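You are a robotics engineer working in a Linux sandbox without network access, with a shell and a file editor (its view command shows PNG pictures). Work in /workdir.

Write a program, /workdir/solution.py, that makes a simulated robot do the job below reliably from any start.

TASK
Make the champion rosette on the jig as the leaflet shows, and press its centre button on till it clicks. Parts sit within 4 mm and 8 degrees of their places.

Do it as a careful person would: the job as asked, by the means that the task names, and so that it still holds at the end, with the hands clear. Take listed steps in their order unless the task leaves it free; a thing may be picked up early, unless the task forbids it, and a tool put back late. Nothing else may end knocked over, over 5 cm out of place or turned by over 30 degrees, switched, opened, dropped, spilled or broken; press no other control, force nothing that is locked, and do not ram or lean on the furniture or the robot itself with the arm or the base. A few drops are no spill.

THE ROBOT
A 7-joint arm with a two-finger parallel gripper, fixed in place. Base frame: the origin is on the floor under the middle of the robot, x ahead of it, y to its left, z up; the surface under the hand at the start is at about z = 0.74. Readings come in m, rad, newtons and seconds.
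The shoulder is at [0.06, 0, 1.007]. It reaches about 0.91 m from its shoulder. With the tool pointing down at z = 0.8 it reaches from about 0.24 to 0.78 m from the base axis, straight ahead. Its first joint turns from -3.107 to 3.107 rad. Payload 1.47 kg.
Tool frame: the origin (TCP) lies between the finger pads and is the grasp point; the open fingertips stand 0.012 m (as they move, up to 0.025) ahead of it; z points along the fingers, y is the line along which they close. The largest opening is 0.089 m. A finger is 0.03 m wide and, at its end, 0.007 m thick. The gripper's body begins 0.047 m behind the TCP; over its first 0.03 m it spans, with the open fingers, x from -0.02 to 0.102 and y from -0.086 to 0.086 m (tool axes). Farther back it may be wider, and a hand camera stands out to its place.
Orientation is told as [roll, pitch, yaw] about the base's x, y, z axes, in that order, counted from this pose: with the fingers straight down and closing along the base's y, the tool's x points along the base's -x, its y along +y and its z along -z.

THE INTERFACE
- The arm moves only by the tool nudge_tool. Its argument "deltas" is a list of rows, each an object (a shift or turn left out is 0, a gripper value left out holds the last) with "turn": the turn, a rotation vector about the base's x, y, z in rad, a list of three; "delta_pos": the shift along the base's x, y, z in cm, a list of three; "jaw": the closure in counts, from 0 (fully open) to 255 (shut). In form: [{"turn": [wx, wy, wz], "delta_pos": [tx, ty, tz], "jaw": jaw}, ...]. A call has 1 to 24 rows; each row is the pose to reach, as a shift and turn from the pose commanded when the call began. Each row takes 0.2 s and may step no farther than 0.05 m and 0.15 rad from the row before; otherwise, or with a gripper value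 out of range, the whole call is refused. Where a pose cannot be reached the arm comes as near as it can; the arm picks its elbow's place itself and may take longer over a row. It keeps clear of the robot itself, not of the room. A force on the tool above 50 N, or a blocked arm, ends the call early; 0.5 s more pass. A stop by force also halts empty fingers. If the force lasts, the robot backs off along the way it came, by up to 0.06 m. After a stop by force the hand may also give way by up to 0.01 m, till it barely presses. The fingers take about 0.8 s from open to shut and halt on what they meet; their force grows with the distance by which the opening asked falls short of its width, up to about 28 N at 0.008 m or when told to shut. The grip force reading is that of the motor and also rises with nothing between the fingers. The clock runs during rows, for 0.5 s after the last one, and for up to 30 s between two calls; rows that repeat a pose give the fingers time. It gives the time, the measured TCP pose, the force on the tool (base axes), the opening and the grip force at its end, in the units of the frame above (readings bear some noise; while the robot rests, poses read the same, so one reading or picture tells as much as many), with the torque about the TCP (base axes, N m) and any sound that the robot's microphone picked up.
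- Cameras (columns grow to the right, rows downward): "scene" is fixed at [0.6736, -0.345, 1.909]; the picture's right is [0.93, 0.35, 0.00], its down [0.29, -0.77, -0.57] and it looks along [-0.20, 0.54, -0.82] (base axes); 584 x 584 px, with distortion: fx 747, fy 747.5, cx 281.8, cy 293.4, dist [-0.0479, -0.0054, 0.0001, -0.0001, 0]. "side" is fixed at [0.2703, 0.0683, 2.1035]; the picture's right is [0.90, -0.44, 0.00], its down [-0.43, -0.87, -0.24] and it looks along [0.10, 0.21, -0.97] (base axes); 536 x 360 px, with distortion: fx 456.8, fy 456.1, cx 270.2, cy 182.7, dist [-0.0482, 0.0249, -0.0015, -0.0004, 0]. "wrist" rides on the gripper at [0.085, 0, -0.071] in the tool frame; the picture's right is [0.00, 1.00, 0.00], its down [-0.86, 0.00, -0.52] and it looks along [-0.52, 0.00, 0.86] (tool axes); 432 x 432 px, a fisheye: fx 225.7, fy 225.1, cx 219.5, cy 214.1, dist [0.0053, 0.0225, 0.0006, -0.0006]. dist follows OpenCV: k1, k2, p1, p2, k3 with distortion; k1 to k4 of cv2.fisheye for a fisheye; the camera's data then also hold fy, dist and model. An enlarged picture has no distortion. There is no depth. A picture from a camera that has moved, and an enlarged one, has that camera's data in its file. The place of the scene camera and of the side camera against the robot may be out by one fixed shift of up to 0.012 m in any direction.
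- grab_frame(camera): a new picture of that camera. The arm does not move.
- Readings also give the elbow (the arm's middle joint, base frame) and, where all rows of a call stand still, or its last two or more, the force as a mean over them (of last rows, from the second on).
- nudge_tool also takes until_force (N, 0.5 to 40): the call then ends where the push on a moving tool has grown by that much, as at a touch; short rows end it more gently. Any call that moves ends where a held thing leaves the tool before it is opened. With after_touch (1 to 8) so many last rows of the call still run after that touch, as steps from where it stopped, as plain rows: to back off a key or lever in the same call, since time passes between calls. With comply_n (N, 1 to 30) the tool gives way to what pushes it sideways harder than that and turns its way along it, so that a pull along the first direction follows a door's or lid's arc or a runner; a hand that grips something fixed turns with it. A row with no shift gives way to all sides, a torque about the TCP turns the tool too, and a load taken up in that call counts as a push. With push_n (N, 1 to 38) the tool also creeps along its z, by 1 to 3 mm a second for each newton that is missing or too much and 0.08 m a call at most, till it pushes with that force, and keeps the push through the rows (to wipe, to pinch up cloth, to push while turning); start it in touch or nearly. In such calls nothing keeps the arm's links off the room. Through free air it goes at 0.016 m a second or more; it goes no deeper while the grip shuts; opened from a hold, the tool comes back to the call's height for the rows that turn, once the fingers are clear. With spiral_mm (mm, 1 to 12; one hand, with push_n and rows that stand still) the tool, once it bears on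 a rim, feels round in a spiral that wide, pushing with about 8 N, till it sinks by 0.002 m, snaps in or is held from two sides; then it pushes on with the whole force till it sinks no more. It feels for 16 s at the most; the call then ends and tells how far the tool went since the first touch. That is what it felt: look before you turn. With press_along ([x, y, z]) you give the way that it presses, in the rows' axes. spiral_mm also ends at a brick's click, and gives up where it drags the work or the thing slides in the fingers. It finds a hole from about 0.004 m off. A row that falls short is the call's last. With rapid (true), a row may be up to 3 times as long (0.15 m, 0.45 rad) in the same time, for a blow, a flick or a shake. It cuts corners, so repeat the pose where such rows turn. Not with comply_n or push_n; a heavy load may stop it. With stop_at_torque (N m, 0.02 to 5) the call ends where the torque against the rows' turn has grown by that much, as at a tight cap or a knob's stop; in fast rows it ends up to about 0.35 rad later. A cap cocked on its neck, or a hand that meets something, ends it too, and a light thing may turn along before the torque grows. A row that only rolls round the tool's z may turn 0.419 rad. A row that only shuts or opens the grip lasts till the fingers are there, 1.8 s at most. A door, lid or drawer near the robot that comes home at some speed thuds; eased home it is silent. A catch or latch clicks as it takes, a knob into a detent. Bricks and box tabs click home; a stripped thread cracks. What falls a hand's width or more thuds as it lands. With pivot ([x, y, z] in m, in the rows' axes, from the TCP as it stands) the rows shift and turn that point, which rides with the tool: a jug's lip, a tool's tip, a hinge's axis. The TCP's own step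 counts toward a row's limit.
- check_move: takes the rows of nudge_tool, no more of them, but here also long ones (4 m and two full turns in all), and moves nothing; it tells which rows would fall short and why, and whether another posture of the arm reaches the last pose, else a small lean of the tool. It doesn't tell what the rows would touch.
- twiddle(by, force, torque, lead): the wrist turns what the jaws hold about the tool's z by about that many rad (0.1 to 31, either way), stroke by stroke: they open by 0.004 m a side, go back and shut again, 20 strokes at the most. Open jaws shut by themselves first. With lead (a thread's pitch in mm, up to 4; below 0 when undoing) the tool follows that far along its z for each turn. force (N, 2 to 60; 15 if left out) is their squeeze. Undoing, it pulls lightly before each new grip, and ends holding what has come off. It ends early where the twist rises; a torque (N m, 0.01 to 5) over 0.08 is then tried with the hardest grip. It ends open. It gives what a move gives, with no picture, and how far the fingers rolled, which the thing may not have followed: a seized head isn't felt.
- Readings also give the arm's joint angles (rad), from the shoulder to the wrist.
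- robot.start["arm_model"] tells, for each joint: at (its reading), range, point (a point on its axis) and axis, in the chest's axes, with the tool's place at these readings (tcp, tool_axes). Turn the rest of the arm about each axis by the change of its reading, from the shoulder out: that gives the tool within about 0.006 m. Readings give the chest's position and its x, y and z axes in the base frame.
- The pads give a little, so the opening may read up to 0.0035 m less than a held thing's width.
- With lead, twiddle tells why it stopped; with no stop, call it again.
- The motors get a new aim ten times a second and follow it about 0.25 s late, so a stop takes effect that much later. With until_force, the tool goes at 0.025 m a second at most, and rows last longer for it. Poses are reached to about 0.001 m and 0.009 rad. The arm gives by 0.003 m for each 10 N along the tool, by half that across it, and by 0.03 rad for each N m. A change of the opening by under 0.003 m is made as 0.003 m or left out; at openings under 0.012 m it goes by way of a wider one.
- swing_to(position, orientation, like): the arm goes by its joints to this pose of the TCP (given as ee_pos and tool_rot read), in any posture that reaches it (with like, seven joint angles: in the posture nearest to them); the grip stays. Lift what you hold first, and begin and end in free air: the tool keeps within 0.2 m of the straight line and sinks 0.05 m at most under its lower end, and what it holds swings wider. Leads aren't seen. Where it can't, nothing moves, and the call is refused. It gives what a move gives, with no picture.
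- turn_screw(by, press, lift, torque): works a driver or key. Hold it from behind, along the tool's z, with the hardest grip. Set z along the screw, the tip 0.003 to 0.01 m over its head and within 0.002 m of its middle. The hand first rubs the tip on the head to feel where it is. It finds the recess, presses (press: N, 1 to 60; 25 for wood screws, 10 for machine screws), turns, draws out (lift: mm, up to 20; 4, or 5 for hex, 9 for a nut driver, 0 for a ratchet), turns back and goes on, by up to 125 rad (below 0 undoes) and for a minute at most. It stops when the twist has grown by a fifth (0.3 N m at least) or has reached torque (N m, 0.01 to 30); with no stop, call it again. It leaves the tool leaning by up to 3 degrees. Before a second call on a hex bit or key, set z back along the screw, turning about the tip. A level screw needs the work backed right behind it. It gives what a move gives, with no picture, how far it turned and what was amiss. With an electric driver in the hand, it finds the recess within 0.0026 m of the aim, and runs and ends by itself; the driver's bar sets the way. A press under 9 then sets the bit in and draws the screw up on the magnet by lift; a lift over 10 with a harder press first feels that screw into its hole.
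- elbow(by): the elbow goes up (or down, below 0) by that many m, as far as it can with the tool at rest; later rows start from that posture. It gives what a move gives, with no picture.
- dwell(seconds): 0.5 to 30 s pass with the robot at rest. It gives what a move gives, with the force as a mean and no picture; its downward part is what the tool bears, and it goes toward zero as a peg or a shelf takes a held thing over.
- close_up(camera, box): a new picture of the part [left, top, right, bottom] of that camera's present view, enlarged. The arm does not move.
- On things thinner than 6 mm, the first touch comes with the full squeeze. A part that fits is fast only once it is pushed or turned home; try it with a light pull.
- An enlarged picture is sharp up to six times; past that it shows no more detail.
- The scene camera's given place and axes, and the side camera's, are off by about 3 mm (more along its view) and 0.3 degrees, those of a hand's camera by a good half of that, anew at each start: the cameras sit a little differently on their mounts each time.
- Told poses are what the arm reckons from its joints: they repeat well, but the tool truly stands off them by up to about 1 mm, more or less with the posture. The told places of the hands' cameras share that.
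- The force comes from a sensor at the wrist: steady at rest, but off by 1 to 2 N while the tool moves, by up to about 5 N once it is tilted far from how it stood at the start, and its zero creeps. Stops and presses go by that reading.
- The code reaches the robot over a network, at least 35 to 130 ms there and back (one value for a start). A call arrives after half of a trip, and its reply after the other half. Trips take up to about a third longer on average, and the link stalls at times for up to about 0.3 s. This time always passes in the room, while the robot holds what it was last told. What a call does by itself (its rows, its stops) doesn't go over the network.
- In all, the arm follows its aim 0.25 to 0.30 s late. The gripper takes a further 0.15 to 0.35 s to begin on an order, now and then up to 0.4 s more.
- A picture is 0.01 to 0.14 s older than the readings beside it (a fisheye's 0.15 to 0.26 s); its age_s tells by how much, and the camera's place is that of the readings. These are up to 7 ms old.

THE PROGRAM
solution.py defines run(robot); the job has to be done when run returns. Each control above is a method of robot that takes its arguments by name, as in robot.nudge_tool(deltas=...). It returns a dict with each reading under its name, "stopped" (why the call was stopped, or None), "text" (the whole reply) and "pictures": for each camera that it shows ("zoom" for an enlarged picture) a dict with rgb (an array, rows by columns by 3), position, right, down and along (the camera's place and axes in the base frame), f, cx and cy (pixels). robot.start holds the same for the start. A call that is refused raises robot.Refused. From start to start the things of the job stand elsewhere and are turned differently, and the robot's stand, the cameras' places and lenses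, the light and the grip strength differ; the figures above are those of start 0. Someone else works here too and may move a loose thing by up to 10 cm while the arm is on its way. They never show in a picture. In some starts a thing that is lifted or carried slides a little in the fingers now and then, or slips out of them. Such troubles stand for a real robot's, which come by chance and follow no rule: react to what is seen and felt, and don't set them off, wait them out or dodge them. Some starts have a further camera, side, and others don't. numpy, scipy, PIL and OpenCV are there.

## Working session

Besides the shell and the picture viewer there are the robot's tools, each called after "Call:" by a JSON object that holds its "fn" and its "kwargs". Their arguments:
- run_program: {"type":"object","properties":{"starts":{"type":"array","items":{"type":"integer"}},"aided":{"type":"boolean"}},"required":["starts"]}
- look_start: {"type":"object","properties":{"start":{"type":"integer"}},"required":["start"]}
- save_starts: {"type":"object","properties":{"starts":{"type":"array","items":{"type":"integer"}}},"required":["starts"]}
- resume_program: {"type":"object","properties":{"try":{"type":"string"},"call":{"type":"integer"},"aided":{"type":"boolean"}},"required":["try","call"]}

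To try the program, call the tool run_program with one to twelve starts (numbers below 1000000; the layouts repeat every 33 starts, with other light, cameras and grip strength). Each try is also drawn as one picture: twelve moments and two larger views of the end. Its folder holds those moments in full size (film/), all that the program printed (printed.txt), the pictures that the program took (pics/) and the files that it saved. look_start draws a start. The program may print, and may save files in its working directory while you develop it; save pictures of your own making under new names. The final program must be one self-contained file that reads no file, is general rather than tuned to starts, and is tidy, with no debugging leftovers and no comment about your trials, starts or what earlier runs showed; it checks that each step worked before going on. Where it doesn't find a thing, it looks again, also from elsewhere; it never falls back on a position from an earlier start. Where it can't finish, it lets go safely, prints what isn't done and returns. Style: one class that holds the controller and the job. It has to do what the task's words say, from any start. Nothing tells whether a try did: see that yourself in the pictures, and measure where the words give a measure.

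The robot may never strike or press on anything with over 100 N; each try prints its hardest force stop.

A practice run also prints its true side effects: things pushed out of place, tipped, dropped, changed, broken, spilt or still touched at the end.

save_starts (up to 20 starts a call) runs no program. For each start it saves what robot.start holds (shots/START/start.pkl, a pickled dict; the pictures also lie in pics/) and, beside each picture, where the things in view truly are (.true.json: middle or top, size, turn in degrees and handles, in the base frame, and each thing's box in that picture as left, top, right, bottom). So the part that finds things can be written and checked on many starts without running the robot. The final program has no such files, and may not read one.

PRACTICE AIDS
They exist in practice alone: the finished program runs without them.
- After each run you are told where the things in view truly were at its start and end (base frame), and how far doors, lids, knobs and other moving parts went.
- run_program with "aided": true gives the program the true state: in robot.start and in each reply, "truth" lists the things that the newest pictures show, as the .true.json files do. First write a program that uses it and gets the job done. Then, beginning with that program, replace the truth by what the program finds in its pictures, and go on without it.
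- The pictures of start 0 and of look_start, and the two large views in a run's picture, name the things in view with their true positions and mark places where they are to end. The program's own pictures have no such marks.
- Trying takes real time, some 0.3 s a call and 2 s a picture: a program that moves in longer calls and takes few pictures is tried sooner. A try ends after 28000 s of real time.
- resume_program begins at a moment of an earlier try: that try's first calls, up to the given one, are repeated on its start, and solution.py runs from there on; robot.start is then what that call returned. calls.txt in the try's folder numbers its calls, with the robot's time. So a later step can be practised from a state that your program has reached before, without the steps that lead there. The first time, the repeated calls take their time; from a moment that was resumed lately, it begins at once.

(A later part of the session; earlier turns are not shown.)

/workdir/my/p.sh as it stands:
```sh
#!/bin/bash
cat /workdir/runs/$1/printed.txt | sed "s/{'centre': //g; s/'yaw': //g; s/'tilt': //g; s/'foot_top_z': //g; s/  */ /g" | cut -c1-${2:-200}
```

Call:
{"fn": "run_program", "kwargs": {"starts": [3,29,1,19], "aided": true}}

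```text
start 3: the program ran to its end; ended at 286 s after 194 calls; force stops 0; side effects: none; picture: runs/010_start3/film.png
truly, at the start (base frame, m): backing disc middle [0.295, 0.634, 0.755], turned -139.0 degrees; red streamer middle [0.135, 0.45, 0.753], turned -63.0 degrees; yellow streamer middle [0.11, 0.499, 0.753], turned -63.0 degrees; blue streamer middle [0.16, 0.401, 0.753], turned -63.0 degrees; blue frill middle [0.546, 0.293, 0.749], turned 93.0 degrees; red frill middle [0.413, 0.17, 0.748], turned 170.0 degrees; yellow frill middle [0.582, 0.097, 0.746], turned 148.0 degrees; centre button middle [0.694, 0.253, 0.747], turned -12.0 degrees
truly, at the end (base frame, m): red streamer middle [0.333, 0.366, 0.757], turned -65.0 degrees; yellow streamer middle [0.367, 0.333, 0.758], turned -25.0 degrees; blue streamer middle [0.346, 0.347, 0.759], turned -45.0 degrees; blue frill middle [0.395, 0.396, 0.769], turned 107.0 degrees; red frill middle [0.395, 0.396, 0.771], turned -170.0 degrees; yellow frill middle [0.395, 0.396, 0.773], turned -177.0 degrees; centre button middle [0.395, 0.396, 0.779], turned -46.0 degrees; rosette leaflet middle [0.578, 0.597, 0.873], turned -51.0 degrees; streamer rest middle [0.129, 0.448, 0.746], turned -63.0 degrees
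-0.1, -0.9, 0.9] True
[234.1]   measure yellow frill  0.0 1.0 [ 0.73  0.2  -0.    0.    0.   -0.  ] 1.0 [-0.03  0.   -0.03 -0.01  0.36 -0.  ] {'centre': [0.396, 0.396, 0.773], 'yaw': -178.0, 'tilt': 0, 'foot_top_z': [0.767, 0.779]}
[234.1]  PLACE yellow frill [  0.75   0.06  -0.     0.     0.   -10.69]
[234.1] centre button spotted 0.66 [696.35 253.32 739.8 ]
[238.0]  near 0.586 [-1.5  0.   0. ]
[238.0]   measure centre button  0.0 1.0 [-0.68 -1.04 -0.05  0.   -0.01  0.  ] 1.0 [-0.19 -0.04 -0.36  0.05 -0.22  0.  ] {'centre': [0.694, 0.253, 0.747], 'yaw': -12.0, 'tilt': 0, 'foot_top_z': [0.74, 0.753]}
[238.0]  PLACE centre button [ 109.42 -311.98  -34.55   -0.01   -0.     34.06]
[246.7]  take gap 41.2 16.6 [0.3, -0.4, 0.3] lean 0.007 turn 30.0 short [-0.37 -0.18 -0.3 ] 
[246.7]   measure centre button held 0.0 1.0 [-0.21  0.37 -0.07 -0.01 -0.01 -0.  ] 1.0 [-0.05  0.02 -0.09 -0.15 -0.18 -0.  ] {'centre': [0.693, 0.253, 0.747], 'yaw': -12.0, 'tilt': 0, 'foot_top_z': [0.74, 0.754]}
[252.1]   measure centre button held 0.0 1.0 [ 0.25 -0.1  -0.11 -0.01 -0.01 -0.  ] 1.0 [-0.23  0.12 -0.28 -0.05 -0.16  0.  ] {'centre': [0.396, 0.396, 0.803], 'yaw': -45.0, 'tilt': 0, 'foot_top_z': [0.796, 0.81]}
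[256.7]   start [-0.54 -0.24 -4.32  0.13 -0.11  0.03] [0.1, -0.6, 0.2]
[257.9]   lowered [ 0.62 -0.27 -1.02  0.08 -0.21  0.14] [-0.1, -0.4, 3.0] False
[261.0]   measure centre button  0.0 1.0 [ 0.08 -0.34 -0.13 -0.01 -0.01 -0.  ] 1.0 [-0.6   0.3  -1.11 -0.08 -0.21  0.  ] {'centre': [0.396, 0.396, 0.781], 'yaw': -46.0, 'tilt': 0, 'foot_top_z': [0.774, 0.787]}
[261.0]  PLACE centre button [ 0.08 -0.34 -0.13 -0.01 -0.01 -0.  ]
[263.2]  TAIL red streamer 0.66 0.4
[263.2]  TAIL yellow streamer 0.82 0.4
[263.2]  TAIL blue streamer 0.631 -0.1
[270.9]   press 8 -0.5 [-0.3, -1.6, 7.6] None
[272.6]   press 16 -0.7 [-3.0, -4.8, 15.8] None
[274.2]   press 22 -0.9 [-3.0, -4.6, 23.0] None
[275.8] EXTRA {'heard': 'snap'}
[275.8]   press 28 -2.4 [-3.4, -5.1, 28.0] None
[277.1] EXTRA {'stopped': 'stopped in row 5: the held thing left the tool; the commanded pose is now the measured one'}
[280.8]   measure centre button  0.0 1.0 [ 0.23  0.25 -0.18  0.   -0.01 -0.  ] 1.0 [-0.99 -0.07 -1.79  0.01 -0.23 -0.  ] {'centre': [0.395, 0.396, 0.779], 'yaw': -46.0, 'tilt': 0, 'foot_top_z': [0.773, 0.786]}
[280.8]  PLACE centre button [ 0.32 -0.09 -0.31 -0.   -0.02  0.  ]
[282.9]  TAIL red streamer 0.663 0.4
[282.9]  TAIL yellow streamer 0.82 0.3
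[282.9]  TAIL blue streamer 0.627 -0.0
[285.5] DONE True

start 29: the program ran to its end; ended at 305 s after 212 calls; force stops 0; side effects: none; picture: runs/010_start29/film.png
truly, at the start (base frame, m): backing disc middle [0.351, 0.578, 0.755], turned -126.0 degrees; red streamer middle [0.162, 0.494, 0.753], turned -23.0 degrees; yellow streamer middle [0.111, 0.516, 0.753], turned -23.0 degrees; blue streamer middle [0.213, 0.473, 0.753], turned -23.0 degrees; blue frill middle [0.542, 0.278, 0.749], turned 98.0 degrees; red frill middle [0.436, 0.115, 0.748], turned 30.0 degrees; yellow frill middle [0.664, 0.016, 0.746], turned 123.0 degrees; centre button middle [0.584, 0.139, 0.747], turned -148.0 degrees
truly, at the end (base frame, m): red streamer middle [0.333, 0.367, 0.757], turned -65.0 degrees; yellow streamer middle [0.366, 0.333, 0.758], turned -25.0 degrees; blue streamer middle [0.347, 0.347, 0.759], turned -45.0 degrees; blue frill middle [0.396, 0.396, 0.769], turned 114.0 degrees; red frill middle [0.395, 0.396, 0.771], turned 59.0 degrees; yellow frill middle [0.395, 0.396, 0.773], turned 166.0 degrees; centre button middle [0.396, 0.396, 0.779], turned -45.0 degrees; rosette leaflet middle [0.596, 0.578, 0.873], turned -38.0 degrees; streamer rest middle [0.16, 0.489, 0.746], turned -23.0 degrees

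[235.0]  near 0.679 [ 4.5 -4.5  0. ]
[235.0]   measure centre button  0.0 1.0 [-1.2   0.75  0.   -0.    0.    0.  ] 1.0 [-0.08 -0.02 -0.08 -0.07  0.17  0.  ] {'centre': [0.584, 0.139, 0.747], 'yaw': -148.0, 'tilt': 0, 'foot_top_z': [0.74, 0.753]}
[235.0]  PLACE centre button [ -46.53 -314.58  -34.5    -0.      0.   -102.72]
[242.5]  take gap 41.6 18.5 [0.0, -0.2, 0.7] lean 0.003 turn -30.0 short [-0.33 -0.66 -0.26] 
[242.5]   measure centre button held 0.0 1.0 [ 0.39  0.1   0.04 -0.01  0.01  0.  ] 0.556 [ 9.99  8.85 11.76  4.34 -6.38 -0.  ] {'centre': [0.584, 0.139, 0.747], 'yaw': -148.0, 'tilt': 0, 'foot_top_z': [0.74, 0.754]}
[248.3]   measure centre button held 0.0 1.0 [ 0.11 -0.53  0.06 -0.01  0.01 -0.  ] 1.0 [-0.02 -0.04  0.01 -0.26  0.13 -0.  ] {'centre': [0.395, 0.396, 0.803], 'yaw': -45.0, 'tilt': 0, 'foot_top_z': [0.796, 0.809]}
[252.8]   start [-0.87 -0.65 -4.2   0.3   0.01 -0.01] [0.4, -0.2, 0.1]
[253.9]   lowered [-0.05  0.07 -0.7   0.3   0.01 -0.01] [-0.5, 0.1, 2.3] False
[257.3]   measure centre button  0.0 1.0 [-0.48  0.21 -0.09  0.   -0.    0.  ] 1.0 [-0.55 -0.49 -1.07 -0.14  0.22  0.  ] {'centre': [0.396, 0.395, 0.781], 'yaw': -45.0, 'tilt': 0, 'foot_top_z': [0.774, 0.787]}
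[257.3]  PLACE centre button [-0.48  0.21 -0.09  0.   -0.    1.  ]
[259.4]  TAIL red streamer 0.679 1.6
[259.4]  TAIL yellow streamer 0.694 -0.5
[259.4]  TAIL blue streamer 0.629 1.2
[269.6] EXTRA {'stopped': 'stopped in row 3: the held thing left the tool; the commanded pose is now the measured one'}
[272.1]  TAIL red streamer 0.677 0.5
[272.1]  TAIL yellow streamer 0.729 -1.3
[272.1]  TAIL blue streamer 0.639 0.5
[283.2]  TAIL red streamer 0.668 0.3
[283.2]  TAIL yellow streamer 0.719 -1.2
[283.2]  TAIL blue streamer 0.633 0.6
[291.5]   press 8 -0.4 [-1.7, -0.9, 7.2] None
[293.1]   press 16 -1.0 [-2.9, -2.1, 15.8] None
[294.7]   press 22 -1.0 [-3.2, -3.6, 23.1] None
[296.3] EXTRA {'heard': 'snap'}
[296.3]   press 28 -2.3 [-2.8, -3.3, 26.2] None
[297.5] EXTRA {'stopped': 'stopped in row 4: the held thing left the tool; the commanded pose is now the measured one'}
[300.7]   measure centre button  0.0 1.0 [ 0.57 -0.24 -0.15  0.   -0.01 -0.  ] 1.0 [-1.05 -0.09 -1.72 -0.02  0.22 -0.  ] {'centre': [0.396, 0.396, 0.779], 'yaw': -45.0, 'tilt': 0, 'foot_top_z': [0.773, 0.786]}
[300.7]  PLACE centre button [ 0.09 -0.02 -0.24  0.   -0.01 -0.  ]
[302.8]  TAIL red streamer 0.668 -0.1
[302.8]  TAIL yellow streamer 0.729 -1.2
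[302.8]  TAIL blue streamer 0.639 0.5
[305.3] DONE True

start 1: the program ran to its end; ended at 394 s after 263 calls; force stops 0; side effects: none; picture: runs/010_start1/film.png
truly, at the start (base frame, m): backing disc middle [0.382, 0.599, 0.755], turned 18.0 degrees; red streamer middle [0.282, 0.464, 0.753], turned -56.0 degrees; yellow streamer middle [0.252, 0.509, 0.753], turned -56.0 degrees; blue streamer middle [0.313, 0.418, 0.753], turned -56.0 degrees; blue frill middle [0.685, 0.253, 0.749], turned -56.0 degrees; red frill middle [0.554, 0.148, 0.748], turned -122.0 degrees; yellow frill middle [0.771, 0.051, 0.746], turned -48.0 degrees; centre button middle [0.864, 0.267, 0.747], turned -157.0 degrees; streamer rest middle [0.278, 0.461, 0.746], turned -56.0 degrees; rosette leaflet middle [0.686, 0.605, 0.873], turned -36.0 degrees
truly, at the end (base frame, m): red streamer middle [0.475, 0.364, 0.757], turned -63.0 degrees; yellow streamer middle [0.507, 0.333, 0.758], turned -26.0 degrees; blue streamer middle [0.49, 0.346, 0.759], turned -44.0 degrees; blue frill middle [0.538, 0.396, 0.769], turned -32.0 degrees; red frill middle [0.537, 0.396, 0.771], turned -92.0 degrees; yellow frill middle [0.537, 0.396, 0.773], turned -5.0 degrees; centre button middle [0.537, 0.396, 0.779], turned -43.0 degrees; streamer rest middle [0.278, 0.461, 0.746], turned -56.0 degrees; rosette leaflet middle [0.686, 0.605, 0.873], turned -36.0 degrees
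   measure centre button  0.0 1.0 [-0.19  0.21 -0.08  0.   -0.   -0.  ] 1.0 [-0.07 -0.06 -1.47  0.18  0.13 -0.  ] {'centre': [0.537, 0.396, 0.781], 'yaw': -45.0, 'tilt': 0, 'foot_top_z': [0.774, 0.787]}
[274.2]  PLACE centre button [-0.19  0.21 -0.08  0.   -0.    1.  ]
[277.1]  TAIL red streamer 0.677 -0.0
[277.1]  TAIL yellow streamer 0.831 -3.3
[277.1]  TAIL blue streamer 0.633 -1.2
[287.0] EXTRA {'stopped': 'stopped in row 3: the held thing left the tool; the commanded pose is now the measured one'}
[289.6]  TAIL red streamer 0.683 3.1
[289.6]  TAIL yellow streamer 0.832 0.2
[289.6]  TAIL blue streamer 0.623 2.4
[299.4] EXTRA {'stopped': 'stopped in row 3: the held thing left the tool; the commanded pose is now the measured one'}
[302.5]  TAIL red streamer 0.679 1.0
[302.5]  TAIL yellow streamer 0.83 -2.0
[302.5]  TAIL blue streamer 0.63 0.6
[313.0] EXTRA {'stopped': 'stopped in row 3: the held thing left the tool; the commanded pose is now the measured one'}
[315.5]  TAIL red streamer 0.683 2.4
[315.5]  TAIL yellow streamer 0.826 -0.6
[315.5]  TAIL blue streamer 0.633 1.8
[325.4] EXTRA {'stopped': 'stopped in row 3: the held thing left the tool; the commanded pose is now the measured one'}
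[328.0]  TAIL red streamer 0.69 0.7
[328.0]  TAIL yellow streamer 0.832 -2.3
[328.0]  TAIL blue streamer 0.629 0.2
[337.7] EXTRA {'stopped': 'stopped in row 3: the held thing left the tool; the commanded pose is now the measured one'}
[340.2]  TAIL red streamer 0.685 2.1
[340.2]  TAIL yellow streamer 0.836 -0.0
[340.2]  TAIL blue streamer 0.633 2.3
[351.9]  TAIL red streamer 0.677 0.8
[351.9]  TAIL yellow streamer 0.83 -2.0
[351.9]  TAIL blue streamer 0.643 0.3
[363.9]  TAIL red streamer 0.677 1.7
[363.9]  TAIL yellow streamer 0.827 -0.5
[363.9]  TAIL blue streamer 0.629 1.9
[381.7]   press 8 -0.5 [-1.6, -0.2, 8.0] None
[383.3]   press 16 -0.8 [-3.5, -2.0, 16.5] None
[384.9] EXTRA {'heard': 'snap'}
[384.9]   press 22 -2.0 [-4.2, -3.9, 21.6] None
[386.1] EXTRA {'stopped': 'stopped in row 4: the held thing left the tool; the commanded pose is now the measured one'}
[389.5]   measure centre button  0.0 1.0 [ 0.3  -0.83 -0.15  0.   -0.01  0.  ] 1.0 [-0.92  0.11 -1.6   0.14 -0.13  0.  ] {'centre': [0.537, 0.396, 0.779], 'yaw': -43.0, 'tilt': 0, 'foot_top_z': [0.773, 0.786]}
[389.5]  PLACE centre button [ 0.13 -0.62 -0.24  0.   -0.01  2.  ]
[391.6]  TAIL red streamer 0.682 1.5
[391.6]  TAIL yellow streamer 0.835 -1.4
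[391.6]  TAIL blue streamer 0.651 1.0
[394.0] DONE True

start 19: the program ran to its end; ended at 341 s after 220 calls; force stops 0; side effects: none; picture: runs/010_start19/film.png
truly, at the start (base frame, m): backing disc middle [0.87, 0.148, 0.755], turned 127.0 degrees; red streamer middle [0.59, 0.19, 0.753], turned -90.0 degrees; yellow streamer middle [0.59, 0.245, 0.753], turned -90.0 degrees; blue streamer middle [0.59, 0.135, 0.753], turned -90.0 degrees; blue frill middle [0.688, -0.282, 0.749], turned -146.0 degrees; red frill middle [0.739, -0.477, 0.748], turned 41.0 degrees; yellow frill middle [0.53, -0.251, 0.746], turned 50.0 degrees; centre button middle [0.492, -0.138, 0.747], turned -57.0 degrees; streamer rest middle [0.584, 0.19, 0.746], turned -90.0 degrees
truly, at the end (base frame, m): red streamer middle [0.645, -0.026, 0.757], turned -110.0 degrees; yellow streamer middle [0.644, -0.073, 0.758], turned -71.0 degrees; blue streamer middle [0.641, -0.05, 0.759], turned -90.0 degrees; blue frill middle [0.71, -0.051, 0.769], turned -119.0 degrees; red frill middle [0.711, -0.05, 0.771], turned 68.0 degrees; yellow frill middle [0.71, -0.051, 0.773], turned 76.0 degrees; centre button middle [0.709, -0.05, 0.779], turned -89.0 degrees; streamer rest middle [0.584, 0.19, 0.746], turned -90.0 degrees
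[ 0.62 -0.19 -0.02  0.    0.    0.  ] 1.0 [-0.16  0.15 -0.29  0.91  0.6  -0.  ] {'centre': [0.711, -0.05, 0.773], 'yaw': 78.0, 'tilt': 0, 'foot_top_z': [0.767, 0.779]}
[283.1]  PLACE yellow frill [ 0.64  0.13 -0.02  0.    0.   28.22]
[283.1] centre button spotted 0.754 [ 495.24 -132.02  739.6 ]
[286.1]  near 0.658 [-3. -6.  0.]
[286.1]   measure centre button  0.0 1.0 [ 0.22  0.39 -0.02 -0.    0.    0.  ] 1.0 [-0.15  0.   -0.21 -0.04  0.09  0.  ] {'centre': [0.492, -0.138, 0.747], 'yaw': -57.0, 'tilt': 0, 'foot_top_z': [0.74, 0.753]}
[286.1]  PLACE centre button [-218.01  -87.55  -34.52   -0.      0.     32.85]
[293.4]  take gap 41.6 18.6 [0.2, 0.2, 0.6] lean 0.001 turn 20.0 short [0.04 0.13 0.26] 
[293.4]   measure centre button held 0.0 1.0 [ 0.1   0.5  -0.08 -0.   -0.   -0.  ] 1.0 [-0.31  0.19 -0.36 -0.01  0.03 -0.  ] {'centre': [0.492, -0.137, 0.747], 'yaw': -57.0, 'tilt': 0, 'foot_top_z': [0.74, 0.754]}
[298.0]   measure centre button held 0.0 1.0 [-0.22 -0.53 -0.04 -0.   -0.    0.  ] 1.0 [-0.16  0.09 -0.18 -0.03  0.02  0.  ] {'centre': [0.71, -0.05, 0.803], 'yaw': -90.0, 'tilt': 0, 'foot_top_z': [0.796, 0.81]}
[302.6]   start [ 0.29  0.01 -4.64  0.08 -0.19  0.07] [0.1, -0.2, 0.4]
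[304.0]   lowered [ 1.05 -0.07 -1.04  0.06 -0.24  0.07] [-0.9, -0.1, 3.5] False
[307.1]   measure centre button  0.0 1.0 [ 1.46  0.18 -0.12 -0.   -0.01  0.  ] 1.0 [-0.67  0.43 -1.23  0.05  0.05 -0.  ] {'centre': [0.711, -0.049, 0.781], 'yaw': -90.0, 'tilt': 0, 'foot_top_z': [0.774, 0.787]}
[307.1]  PLACE centre button [ 1.46  0.18 -0.12 -0.   -0.01  1.  ]
[309.2]  TAIL red streamer 0.711 1.0
[309.2]  TAIL yellow streamer 0.834 0.8
[309.2]  TAIL blue streamer 0.657 1.4
[320.5]  TAIL red streamer 0.698 -0.0
[320.5]  TAIL yellow streamer 0.843 -1.0
[320.5]  TAIL blue streamer 0.663 -0.4
[328.6]   press 8 -0.6 [-1.9, -0.2, 8.3] None
[330.2]   press 16 -1.1 [-3.8, 0.6, 16.0] None
[331.8] EXTRA {'heard': 'snap'}
[331.8]   press 22 -2.1 [-5.5, 0.6, 21.5] None
[333.1] EXTRA {'stopped': 'stopped in row 5: the held thing left the tool; the commanded pose is now the measured one'}
[336.6]   measure centre button  0.0 1.0 [-1.09 -0.69 -0.16 -0.   -0.01  0.  ] 1.0 [-1.09  0.12 -1.75  0.06  0.05 -0.  ] {'centre': [0.709, -0.05, 0.779], 'yaw': -89.0, 'tilt': 0, 'foot_top_z': [0.773, 0.786]}
[336.6]  PLACE centre button [ 0.38 -0.53 -0.28 -0.   -0.01  1.  ]
[338.7]  TAIL red streamer 0.701 -0.2
[338.7]  TAIL yellow streamer 0.838 -1.3
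[338.7]  TAIL blue streamer 0.65 -0.7
[341.2] DONE True
```

```bash
cd /workdir; for s in 3 29 1 19; do echo == $s; my/p.sh 010_start$s 170 | grep -E "jig|leaflet|calib|fan|start|SPIRAL|lowered|again|EXTRA|RELAY|swing|PLACE.*streamer \[ ?-?[0-9]\.|take" | grep -v "row [345]: the held"; done
```

```text
== 3
[0.0] jig 0.901
[3.9] swing [ 0.44 -0.45 0.56 2.59 1.1 0.08 -0.86]
[3.9] jig wrist 0.839 [-7.42 3.18 0. 0. 0. -0.5 ]
[3.9] leaflet 0.846 [-0. -7.5 0. 0. 0. -0. ]
[3.9] leaflet 0.904 [-5.93 -0.23 0. 0. 0. -2.5 ]
[3.9] leaflet 0.911 [-0. -0. 0. 0. 0. -0.]
[38.2] calib 7 [ 84.99 0.2 -70.48 -0.77 0.72 -0.39] [-1.31 -0.55 2.13 0.02 -0.01 -0.12] rms 0.164 jig [396.35 395.82 755.8 ]
[38.2] fan 0.869 [ 0.45 -0.16 -0.04 -0. -0.02 0.44] 44.941
[50.3] take gap 7.9 23.0 [0.2, -0.2, 0.0] lean 0.011 turn 0.0 short [0.2 0.05 0.08] 
[61.1] start [-0.29 0.15 -2.4 0.17 0.25 0.36] [-0.1, -0.2, -0.1]
[62.3] lowered [-0.3 0.23 0.2 0.15 0.19 0.36] [-0.2, -0.2, 0.4] True
[78.5] take gap 24.8 2.7 [-0.2, 0.1, 1.7] lean 0.002 turn -53.683 short [ 0.41 -0.15 0.6 ] 
[88.9] start [ 0.28 -0.24 -6.3 0. 0.16 -0.12] [0.1, 0.0, 0.1]
[91.9] lowered [-0.01 -0.19 7.59 0. 0.13 -0.19] [0.1, -0.3, 0.1] False
[95.2] PLACE red streamer [ 0.33 -0.62 -0.08 0. -0. -0.09]
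[108.9] take gap 25.2 2.7 [-0.3, -0.8, 3.0] lean 0.004 turn -57.421 short [ 0.21 -0.11 1.23] 
[119.2] start [ 0.22 -0.2 -5.91 0. 0. -0.26] [-0.5, -0.2, 0.7]
[121.8] lowered [-0.06 -0.56 8.24 -0.2 0.14 -0.01] [0.0, -0.4, 0.3] False
[124.9] PLACE yellow streamer [ 0.09 -0.51 -0.04 2.98 -0.44 -0.01]
[138.3] take gap 24.8 2.6 [-0.3, 0.2, 0.8] lean 0.002 turn -49.217 short [-0.34 -0.16 0.12] 
[147.8] start [ 0.17 -0.19 -6.38 -0.17 -0.13 -0.17] [-0.4, 0.2, 0.6]
[150.0] lowered [ 0.08 -0.19 8.98 -0.29 -0.16 -0.24] [0.2, -0.3, 0.1] False
[153.1] PLACE blue streamer [ 0.23 -0.36 1.51 1.87 -2.18 -0.15]
[164.6] take gap 15.1 15.9 [0.0, 0.0, 0.4] lean 0.001 turn 0.0 short [0.3 0.57 0.1 ] 
[173.7] start [-0.1 -0.3 -6. -0.11 0.08 -0.16] [0.2, -0.2, 0.2]
[177.3] lowered [ 0.45 -0.22 -0.6 -0.11 0.08 -0.16] [-0.2, -0.5, 0.7] True
[191.3] take gap 23.6 17.1 [0.0, -0.3, 0.2] lean 0.011 turn 0.0 short [-0.06 -0.31 0.5 ] 
[201.2] start [-0.2 0.36 -5.75 0.12 -0.1 -0.16] [0.0, -0.3, 0.2]
[203.7] lowered [ 0.09 0.4 -0.75 0.12 -0.1 -0.16] [0.2, -0.4, 0.8] True
[218.4] take gap 31.7 21.6 [0.2, -0.6, 0.4] lean 0.009 turn 0.0 short [ 0.12 -0.16 -0.15] 
[228.9] start [-0.44 -0.09 -5.95 -0.3 0.03 0.07] [0.1, -0.3, 0.2]
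[231.0] lowered [ 0.21 -0.06 -0.25 -0.3 0.03 0.07] [-0.1, -0.9, 0.9] True
[246.7] take gap 41.2 16.6 [0.3, -0.4, 0.3] lean 0.007 turn 30.0 short [-0.37 -0.18 -0.3 ] 
[256.7] start [-0.54 -0.24 -4.32 0.13 -0.11 0.03] [0.1, -0.6, 0.2]
[257.9] lowered [ 0.62 -0.27 -1.02 0.08 -0.21 0.14] [-0.1, -0.4, 3.0] False
[275.8] EXTRA {'heard': 'snap'}
== 29
[0.0] jig 0.859
[3.3] swing [ 0.48 -0.44 0.54 2.59 1.09 0.08 -0.86]
[3.3] jig wrist 0.856 [-0. -4.24 0. 0. 0. 0. ]
[3.3] leaflet 0.917 [-0. -0. 0. 0. 0. -0.]
[3.3] leaflet 0.893 [ 0. 7.5 0. 0. 0. -0. ]
[3.3] leaflet 0.914 [-1.87 7.01 0. 0. 0. -2.5 ]
[36.3] calib 7 [ 85.14 0.09 -70.9 -0.44 -0.74 -0.76] [ 0.19 -0.88 2.37 -0.34 0.05 0.3 ] rms 0.577 jig [395.52 396.41 755.9 ]
[36.3] fan 0.871 [ 0.33 -0.35 -0.22 0. -0.04 -0.28] 44.724
[47.3] take gap 8.0 22.0 [0.4, 0.3, 0.1] lean 0.018 turn 30.0 short [-0.14 0.46 0.02] 
[57.7] start [ 0.11 0.39 -2.48 0.11 -0.1 -0.06] [0.3, 0.2, 0.6]
[58.9] lowered [-0.13 0.73 0.42 0.11 -0.1 -0.06] [0.2, 0.4, 0.5] True
[74.1] take gap 24.8 2.8 [-0.1, 0.6, 1.9] lean 0.007 turn -12.012 short [-0.31 0.01 0.33] 
[83.8] start [-0.14 0.19 -5.95 0.17 0.02 0.1 ] [0.4, 0.3, 0.3]
[86.7] lowered [ 0.2 -0.23 8.12 0.17 -0.11 0.05] [0.1, -0.1, 0.2] False
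[89.7] PLACE red streamer [-0.39 0.16 -0.05 -0. 0.01 0.12]
[103.2] take gap 25.3 2.5 [0.2, 0.1, 1.0] lean 0.012 turn -17.964 short [-0.19 -0.71 0.52] 
[113.2] start [-0.55 -0.37 -6.32 -0. 0.2 0.09] [0.3, -0.1, 0.2]
[115.9] lowered [-0.63 0.36 7.6 0. 0.18 -0.01] [0.0, 0.0, 0.4] False
[118.9] PLACE yellow streamer [-0.44 0.37 -0.03 0. -0. 0.01]
[132.1] take gap 25.3 2.4 [-0.3, 0.1, 1.5] lean 0.012 turn -5.773 short [ 0.12 -0.56 0.59] 
[141.3] start [ 0.13 0.07 -5.83 -0.23 0.12 0.23] [0.1, 0.1, 0.3]
[143.9] lowered [-0.65 -0.43 8.01 -0.23 0.11 -0.32] [0.2, -0.1, 0.3] False
[146.9] PLACE blue streamer [-0.48 -0.05 -0.02 -0. -0.01 0.29]
[157.1] take gap 14.7 12.0 [-0.1, 0.0, 0.2] lean 0.001 turn 0.0 short [0.32 0.04 0.31] 
[166.0] start [-0.13 -0.56 -5.74 -0. 0.01 -0.11] [-0.1, 0.2, 0.2]
[169.5] lowered [-0. -0.61 -0.24 -0.1 -0.05 -0.11] [-0.1, 0.0, 1.1] True
[183.4] take gap 23.2 13.6 [1.1, 0.2, 2.8] lean 0.002 turn 0.0 short [-0.24 -0.02 0.56] 
[193.3] start [ 0.19 0.08 -6.13 0.19 0.18 0. ] [0.0, -0.1, 0.3]
[195.7] lowered [-0.57 -0.26 -0.63 0.19 0.18 0. ] [0.0, -0.2, 0.9] True
[210.4] take gap 30.7 12.6 [0.2, 0.4, 0.6] lean 0.001 turn -0.0 short [0.19 0.58 0.4 ] 
[220.5] start [ 0. 0.01 -0.28 -0.12 0.01 0. ] [0.4, 0.4, 1.1]
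[226.1] EXTRA {'stopped': 'stopped in row 3: it sank and bears again, or is held from two sides; the commanded pose is now the measured one', 'the tool went since the fir
[226.1] SPIRAL [ 1.05 0.39 -12.38 -0.4 0. 0.29] [0.3, -0.1, 1.4] stopped in row 3: it sank and bears again, or is held from two sides; the commanded pose is now the measu
[228.8] lowered [ 0.17 0.62 -0.31 -0.41 0.02 0.29] [0.1, -0.2, 0.9] True
[242.5] take gap 41.6 18.5 [0.0, -0.2, 0.7] lean 0.003 turn -30.0 short [-0.33 -0.66 -0.26] 
[252.8] start [-0.87 -0.65 -4.2 0.3 0.01 -0.01] [0.4, -0.2, 0.1]
[253.9] lowered [-0.05 0.07 -0.7 0.3 0.01 -0.01] [-0.5, 0.1, 2.3] False
[296.3] EXTRA {'heard': 'snap'}
== 1
[0.0] jig 0.817
[3.6] swing [ 0.35 -0.43 0.46 2.61 0.97 0.05 -0.77]
[3.6] jig wrist 0.843 [-2.27 16.95 0. 0. 0. 1. ]
[3.6] leaflet 0.913 [0. 7.5 0. 0. 0. 0. ]
[3.6] leaflet 0.919 [ 8. -7.5 0. 0. 0. 0. ]
[3.6] leaflet 0.93 [0. 0. 0. 0. 0. 0.]
[37.4] calib 7 [ 85.1 0.19 -70.64 -0.73 0.39 -0.2 ] [-0.32 -0.48 0.54 0.13 0.09 -0.24] rms 0.261 jig [537.23 396.1 755.8 ]
[37.4] fan 0.869 [ 0.62 -0.1 -0.08 0. -0.04 -0.29] 45.205
[48.3] take gap 7.6 23.1 [0.0, -0.2, 0.0] lean 0.011 turn 0.0 short [ 0.17 0.19 -0.14] 
[58.8] start [ 0.2 0.06 -2.22 0.14 -0.25 0.09] [-0.1, -0.1, 0.3]
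[60.2] lowered [ 0.24 0.56 0.68 0.24 -0.18 0.21] [0.0, 0.1, 0.3] True
[75.5] take gap 25.2 2.7 [0.2, 0.2, 1.7] lean 0.005 turn -30.346 short [-0.54 -0.43 0.5 ] 
[85.1] start [-0.35 -0.29 -6.53 0.12 0.22 -0.07] [0.0, -0.1, 0.5]
[87.9] lowered [-0.72 -0. 7.68 0.06 0.26 0.02] [0.2, -0.2, 0.2] False
[90.8] PLACE red streamer [-0.27 0.2 -0.03 -0. 0. -0.35]
[104.1] take gap 25.2 2.4 [-0.1, 0.4, 1.0] lean 0.007 turn -35.346 short [-0.05 -0.56 0.31] 
[114.8] start [-0.85 0.12 -6.84 0. 0.34 0.05] [-0.2, -0.2, 0.2]
[117.3] lowered [-0.5 -0.08 8.61 0.09 -0.02 -0.19] [-0.3, -0.1, 0.2] False
[120.3] PLACE yellow streamer [-0.24 1.04 1.36 7.98 -0.37 0.41]
[127.4] take gap 24.0 0.1 [0.5, -0.1, -0.1] lean 21.893 turn 26.279 short [-0.3 -0.38 5.17] flat
Trying the yellow streamer again: the yellow streamer is not in the fingers.
[130.6] PLACE yellow streamer [-0.18 1.23 0.66 -1. -1.03 -2.14]
[143.6] take gap 25.2 2.7 [-0.1, 0.5, 1.9] lean 0.006 turn -24.785 short [0.11 0.3 0.61] 
[153.5] start [ 0.04 -0.66 -6.07 0.12 0.1 -0.23] [0.0, 0.0, 0.3]
[156.1] lowered [-0.07 -0.46 7.4 0.12 0.08 -0.36] [-0.1, 0.1, 0.5] False
[159.0] PLACE blue streamer [ 0.4 0.2 0. 0. -0.01 0.18]
[169.7] take gap 15.6 15.8 [-0.1, -0.3, 0.6] lean 0.003 turn 0.0 short [-0.44 -0.32 0.29] 
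[179.0] start [-0.02 -0.41 -6.39 0.58 0.12 -0.19] [0.2, 0.0, 0.4]
[182.7] lowered [ 0.27 0.69 -0.29 0.58 0.12 -0.19] [-0.1, -0.3, 0.9] True
[196.1] take gap 23.6 16.4 [-0.1, 0.1, 0.2] lean 0.005 turn 0.0 short [ 0.51 -0.35 -0.14] 
[204.4] start [ 0.31 0.31 -0.03 -0.05 -0.21 -0.08] [0.1, 0.3, 0.6]
[214.8] EXTRA {'stopped': 'stopped in row 3: it sank and bears again, or is held from two sides; the commanded pose is now the measured one', 'the tool went since the fir
[214.8] SPIRAL [ -0.92 -3.07 -15.23 1.12 -1.36 -0.18] [-0.6, -0.1, 1.3] stopped in row 3: it sank and bears again, or is held from two sides; the commanded pose is now th
[217.5] lowered [ 0.06 -0.93 -0.33 0.51 -0.7 -0.08] [-0.2, -0.2, 0.5] True
[232.4] take gap 31.6 16.3 [-0.1, -0.2, 0.4] lean 0.004 turn 0.0 short [ 0.33 -0.34 0.13] 
[243.1] start [-0.02 -0. -6.24 -0.26 0.49 -0.08] [-0.2, -0.3, 0.4]
[245.3] lowered [ 0.39 -0.67 -0.34 -0.26 0.49 -0.08] [-0.3, -0.2, 0.8] True
[259.4] take gap 41.6 18.7 [-1.6, -1.7, -0.5] lean 40.108 turn -20.149 short [-0.32 -0.57 -0.21] 
[269.6] start [-0.22 -0.3 -4.61 -0.2 -0.29 0.06] [1.5, -0.1, 0.1]
[271.2] lowered [-0.2 -0.46 -0.82 -0.16 -0.21 0.14] [1.7, 0.0, 1.4] True
[384.9] EXTRA {'heard': 'snap'}
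== 19
[0.0] jig 0.855
[5.4] swing [ 0.36 -0.46 -0.58 2.59 -1.13 0.09 0.88]
[5.4] jig wrist 0.862 [7.43 7.57 0. 0. 0. 0.5 ]
[5.4] leaflet 0.92 [-0. -0. 0. 0. 0. 0.]
[5.4] leaflet 0.898 [-0. -0. 0. 0. 0. 0.]
[5.4] leaflet 0.931 [-0. -0. 0. 0. 0. 0.]
[40.0] calib 7 [ 85.11 -0.03 -70.28 0.98 0.24 -0.17] [ 1.14 -0.69 0.2 0.1 0.09 -0.1 ] rms 0.173 jig [710.24 -49.52 755.6 ]
[40.0] fan 0.871 [-0.01 0.28 -0.1 0. -0.01 0.15] 0.147
[51.4] take gap 7.6 23.3 [-0.1, 0.1, 0.0] lean 32.309 turn -20.058 short [-0.27 0.66 0.13] 
[61.5] start [-0.26 0.33 -2.24 -0.15 -0.01 0.28] [0.5, -0.3, 0.5]
[62.8] lowered [-0.18 0.21 0.66 -0.15 -0.01 0.28] [0.3, -0.2, 0.6] True
[78.6] take gap 24.8 1.8 [0.6, 0.0, 1.3] lean 0.002 turn -19.349 short [0.42 0.51 0.75] 
[88.5] start [ 0.27 0.15 -5.68 -0. -0.28 0.08] [0.3, 0.1, -0.1]
[91.4] lowered [ 0.43 -0.44 7.18 -0. -0.28 0.06] [0.2, -0.2, -0.1] False
[94.5] PLACE red streamer [-0.12 0.53 -0.06 -0. 0. 0.01]
[108.3] take gap 25.2 2.5 [0.5, -0.1, 1.2] lean 0.007 turn -24.403 short [0.44 0.16 0.05] 
[118.5] start [ 0.6 -0.57 -7.02 -0.17 0.18 -0.33] [0.1, 0.1, 0.0]
[121.2] lowered [ 0.48 -0.27 7.27 -0.17 0.16 -0.22] [0.0, 0.0, 0.0] False
[124.2] PLACE yellow streamer [ 1.07 -0.48 -0.02 0. -0. -0.16]
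[137.4] take gap 25.2 2.7 [0.7, -0.1, 1.3] lean 0.006 turn -13.869 short [0.65 0.03 0.55] 
[146.6] start [ 0.34 -0.05 -6.58 0.01 -0.12 -0.16] [0.1, -0.1, 0.2]
[149.7] lowered [ 0.5 0.02 5.15 -0.02 -0.24 -0.24] [0.2, -0.2, 0.0] False
[152.7] PLACE blue streamer [ 1.1 -0.34 -0.03 -0. -0.01 -0.12]
[163.1] take gap 15.3 12.4 [0.1, -0.1, 0.1] lean 0.001 turn 0.0 short [ 0.3 0.11 -0.48] 
[172.6] start [ 0.22 0.18 -6.52 0.11 -0.05 -0.24] [0.2, -0.1, -0.1]
[176.1] lowered [ 0.92 0.04 -0.72 0.11 -0.05 -0.24] [0.2, -0.1, 0.6] True
[190.8] take gap 23.2 13.2 [0.5, 0.0, 0.2] lean 32.085 turn 0.0 short [ 0.4 -0.21 -0.06] 
[200.8] start [ 0.19 -0.78 0.21 -0.13 -0.18 -0.17] [0.4, 0.0, 0.6]
[218.1] EXTRA {'the tool went since the first touch': [0.0039, -0.0008, -0.0027]}
[218.1] SPIRAL [ 3.53 -4.62 -3.44 0.59 0.43 0.21] [-4.1, 1.8, 5.0] None
[220.5] lowered [ 1.06 -2.39 2.82 4.8 6.17 0.96] [-3.0, 0.8, 3.2] True
[232.4] take gap 22.8 12.5 [0.3, 0.1, 0.2] lean 7.444 turn -1.011 short [ 0.5 0.03 -0.03] 
[239.3] start [ 0.83 -0.41 0.06 -0.2 -0.1 -0.48] [0.3, 0.1, 0.7]
[251.3] EXTRA {'stopped': 'stopped in row 3: it sank and bears again, or is held from two sides; the commanded pose is now the measured one', 'the tool went since the fir
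[251.3] SPIRAL [ 0.19 0.16 -16.1 -1.32 1.21 -0.03] [0.0, -0.5, 0.9] stopped in row 3: it sank and bears again, or is held from two sides; the commanded pose is now the me
[254.1] lowered [ 1.4 0.19 -1.22 -0.64 -0.02 0.1 ] [0.0, 0.2, 0.4] True
[267.9] take gap 31.2 13.9 [0.1, 0.0, 0.6] lean 0.003 turn 0.0 short [ 0.82 -0.01 -0.65] 
[277.9] start [ 0.19 0.13 -6.22 0.14 0.24 0.06] [0.3, 0.1, 0.5]
[280.1] lowered [ 0.54 -0.24 -0.22 0.14 0.24 0.06] [0.3, 0.2, 0.7] True
[293.4] take gap 41.6 18.6 [0.2, 0.2, 0.6] lean 0.001 turn 20.0 short [0.04 0.13 0.26] 
[302.6] start [ 0.29 0.01 -4.64 0.08 -0.19 0.07] [0.1, -0.2, 0.4]
[304.0] lowered [ 1.05 -0.07 -1.04 0.06 -0.24 0.07] [-0.9, -0.1, 3.5] False
[331.8] EXTRA {'heard': 'snap'}
```

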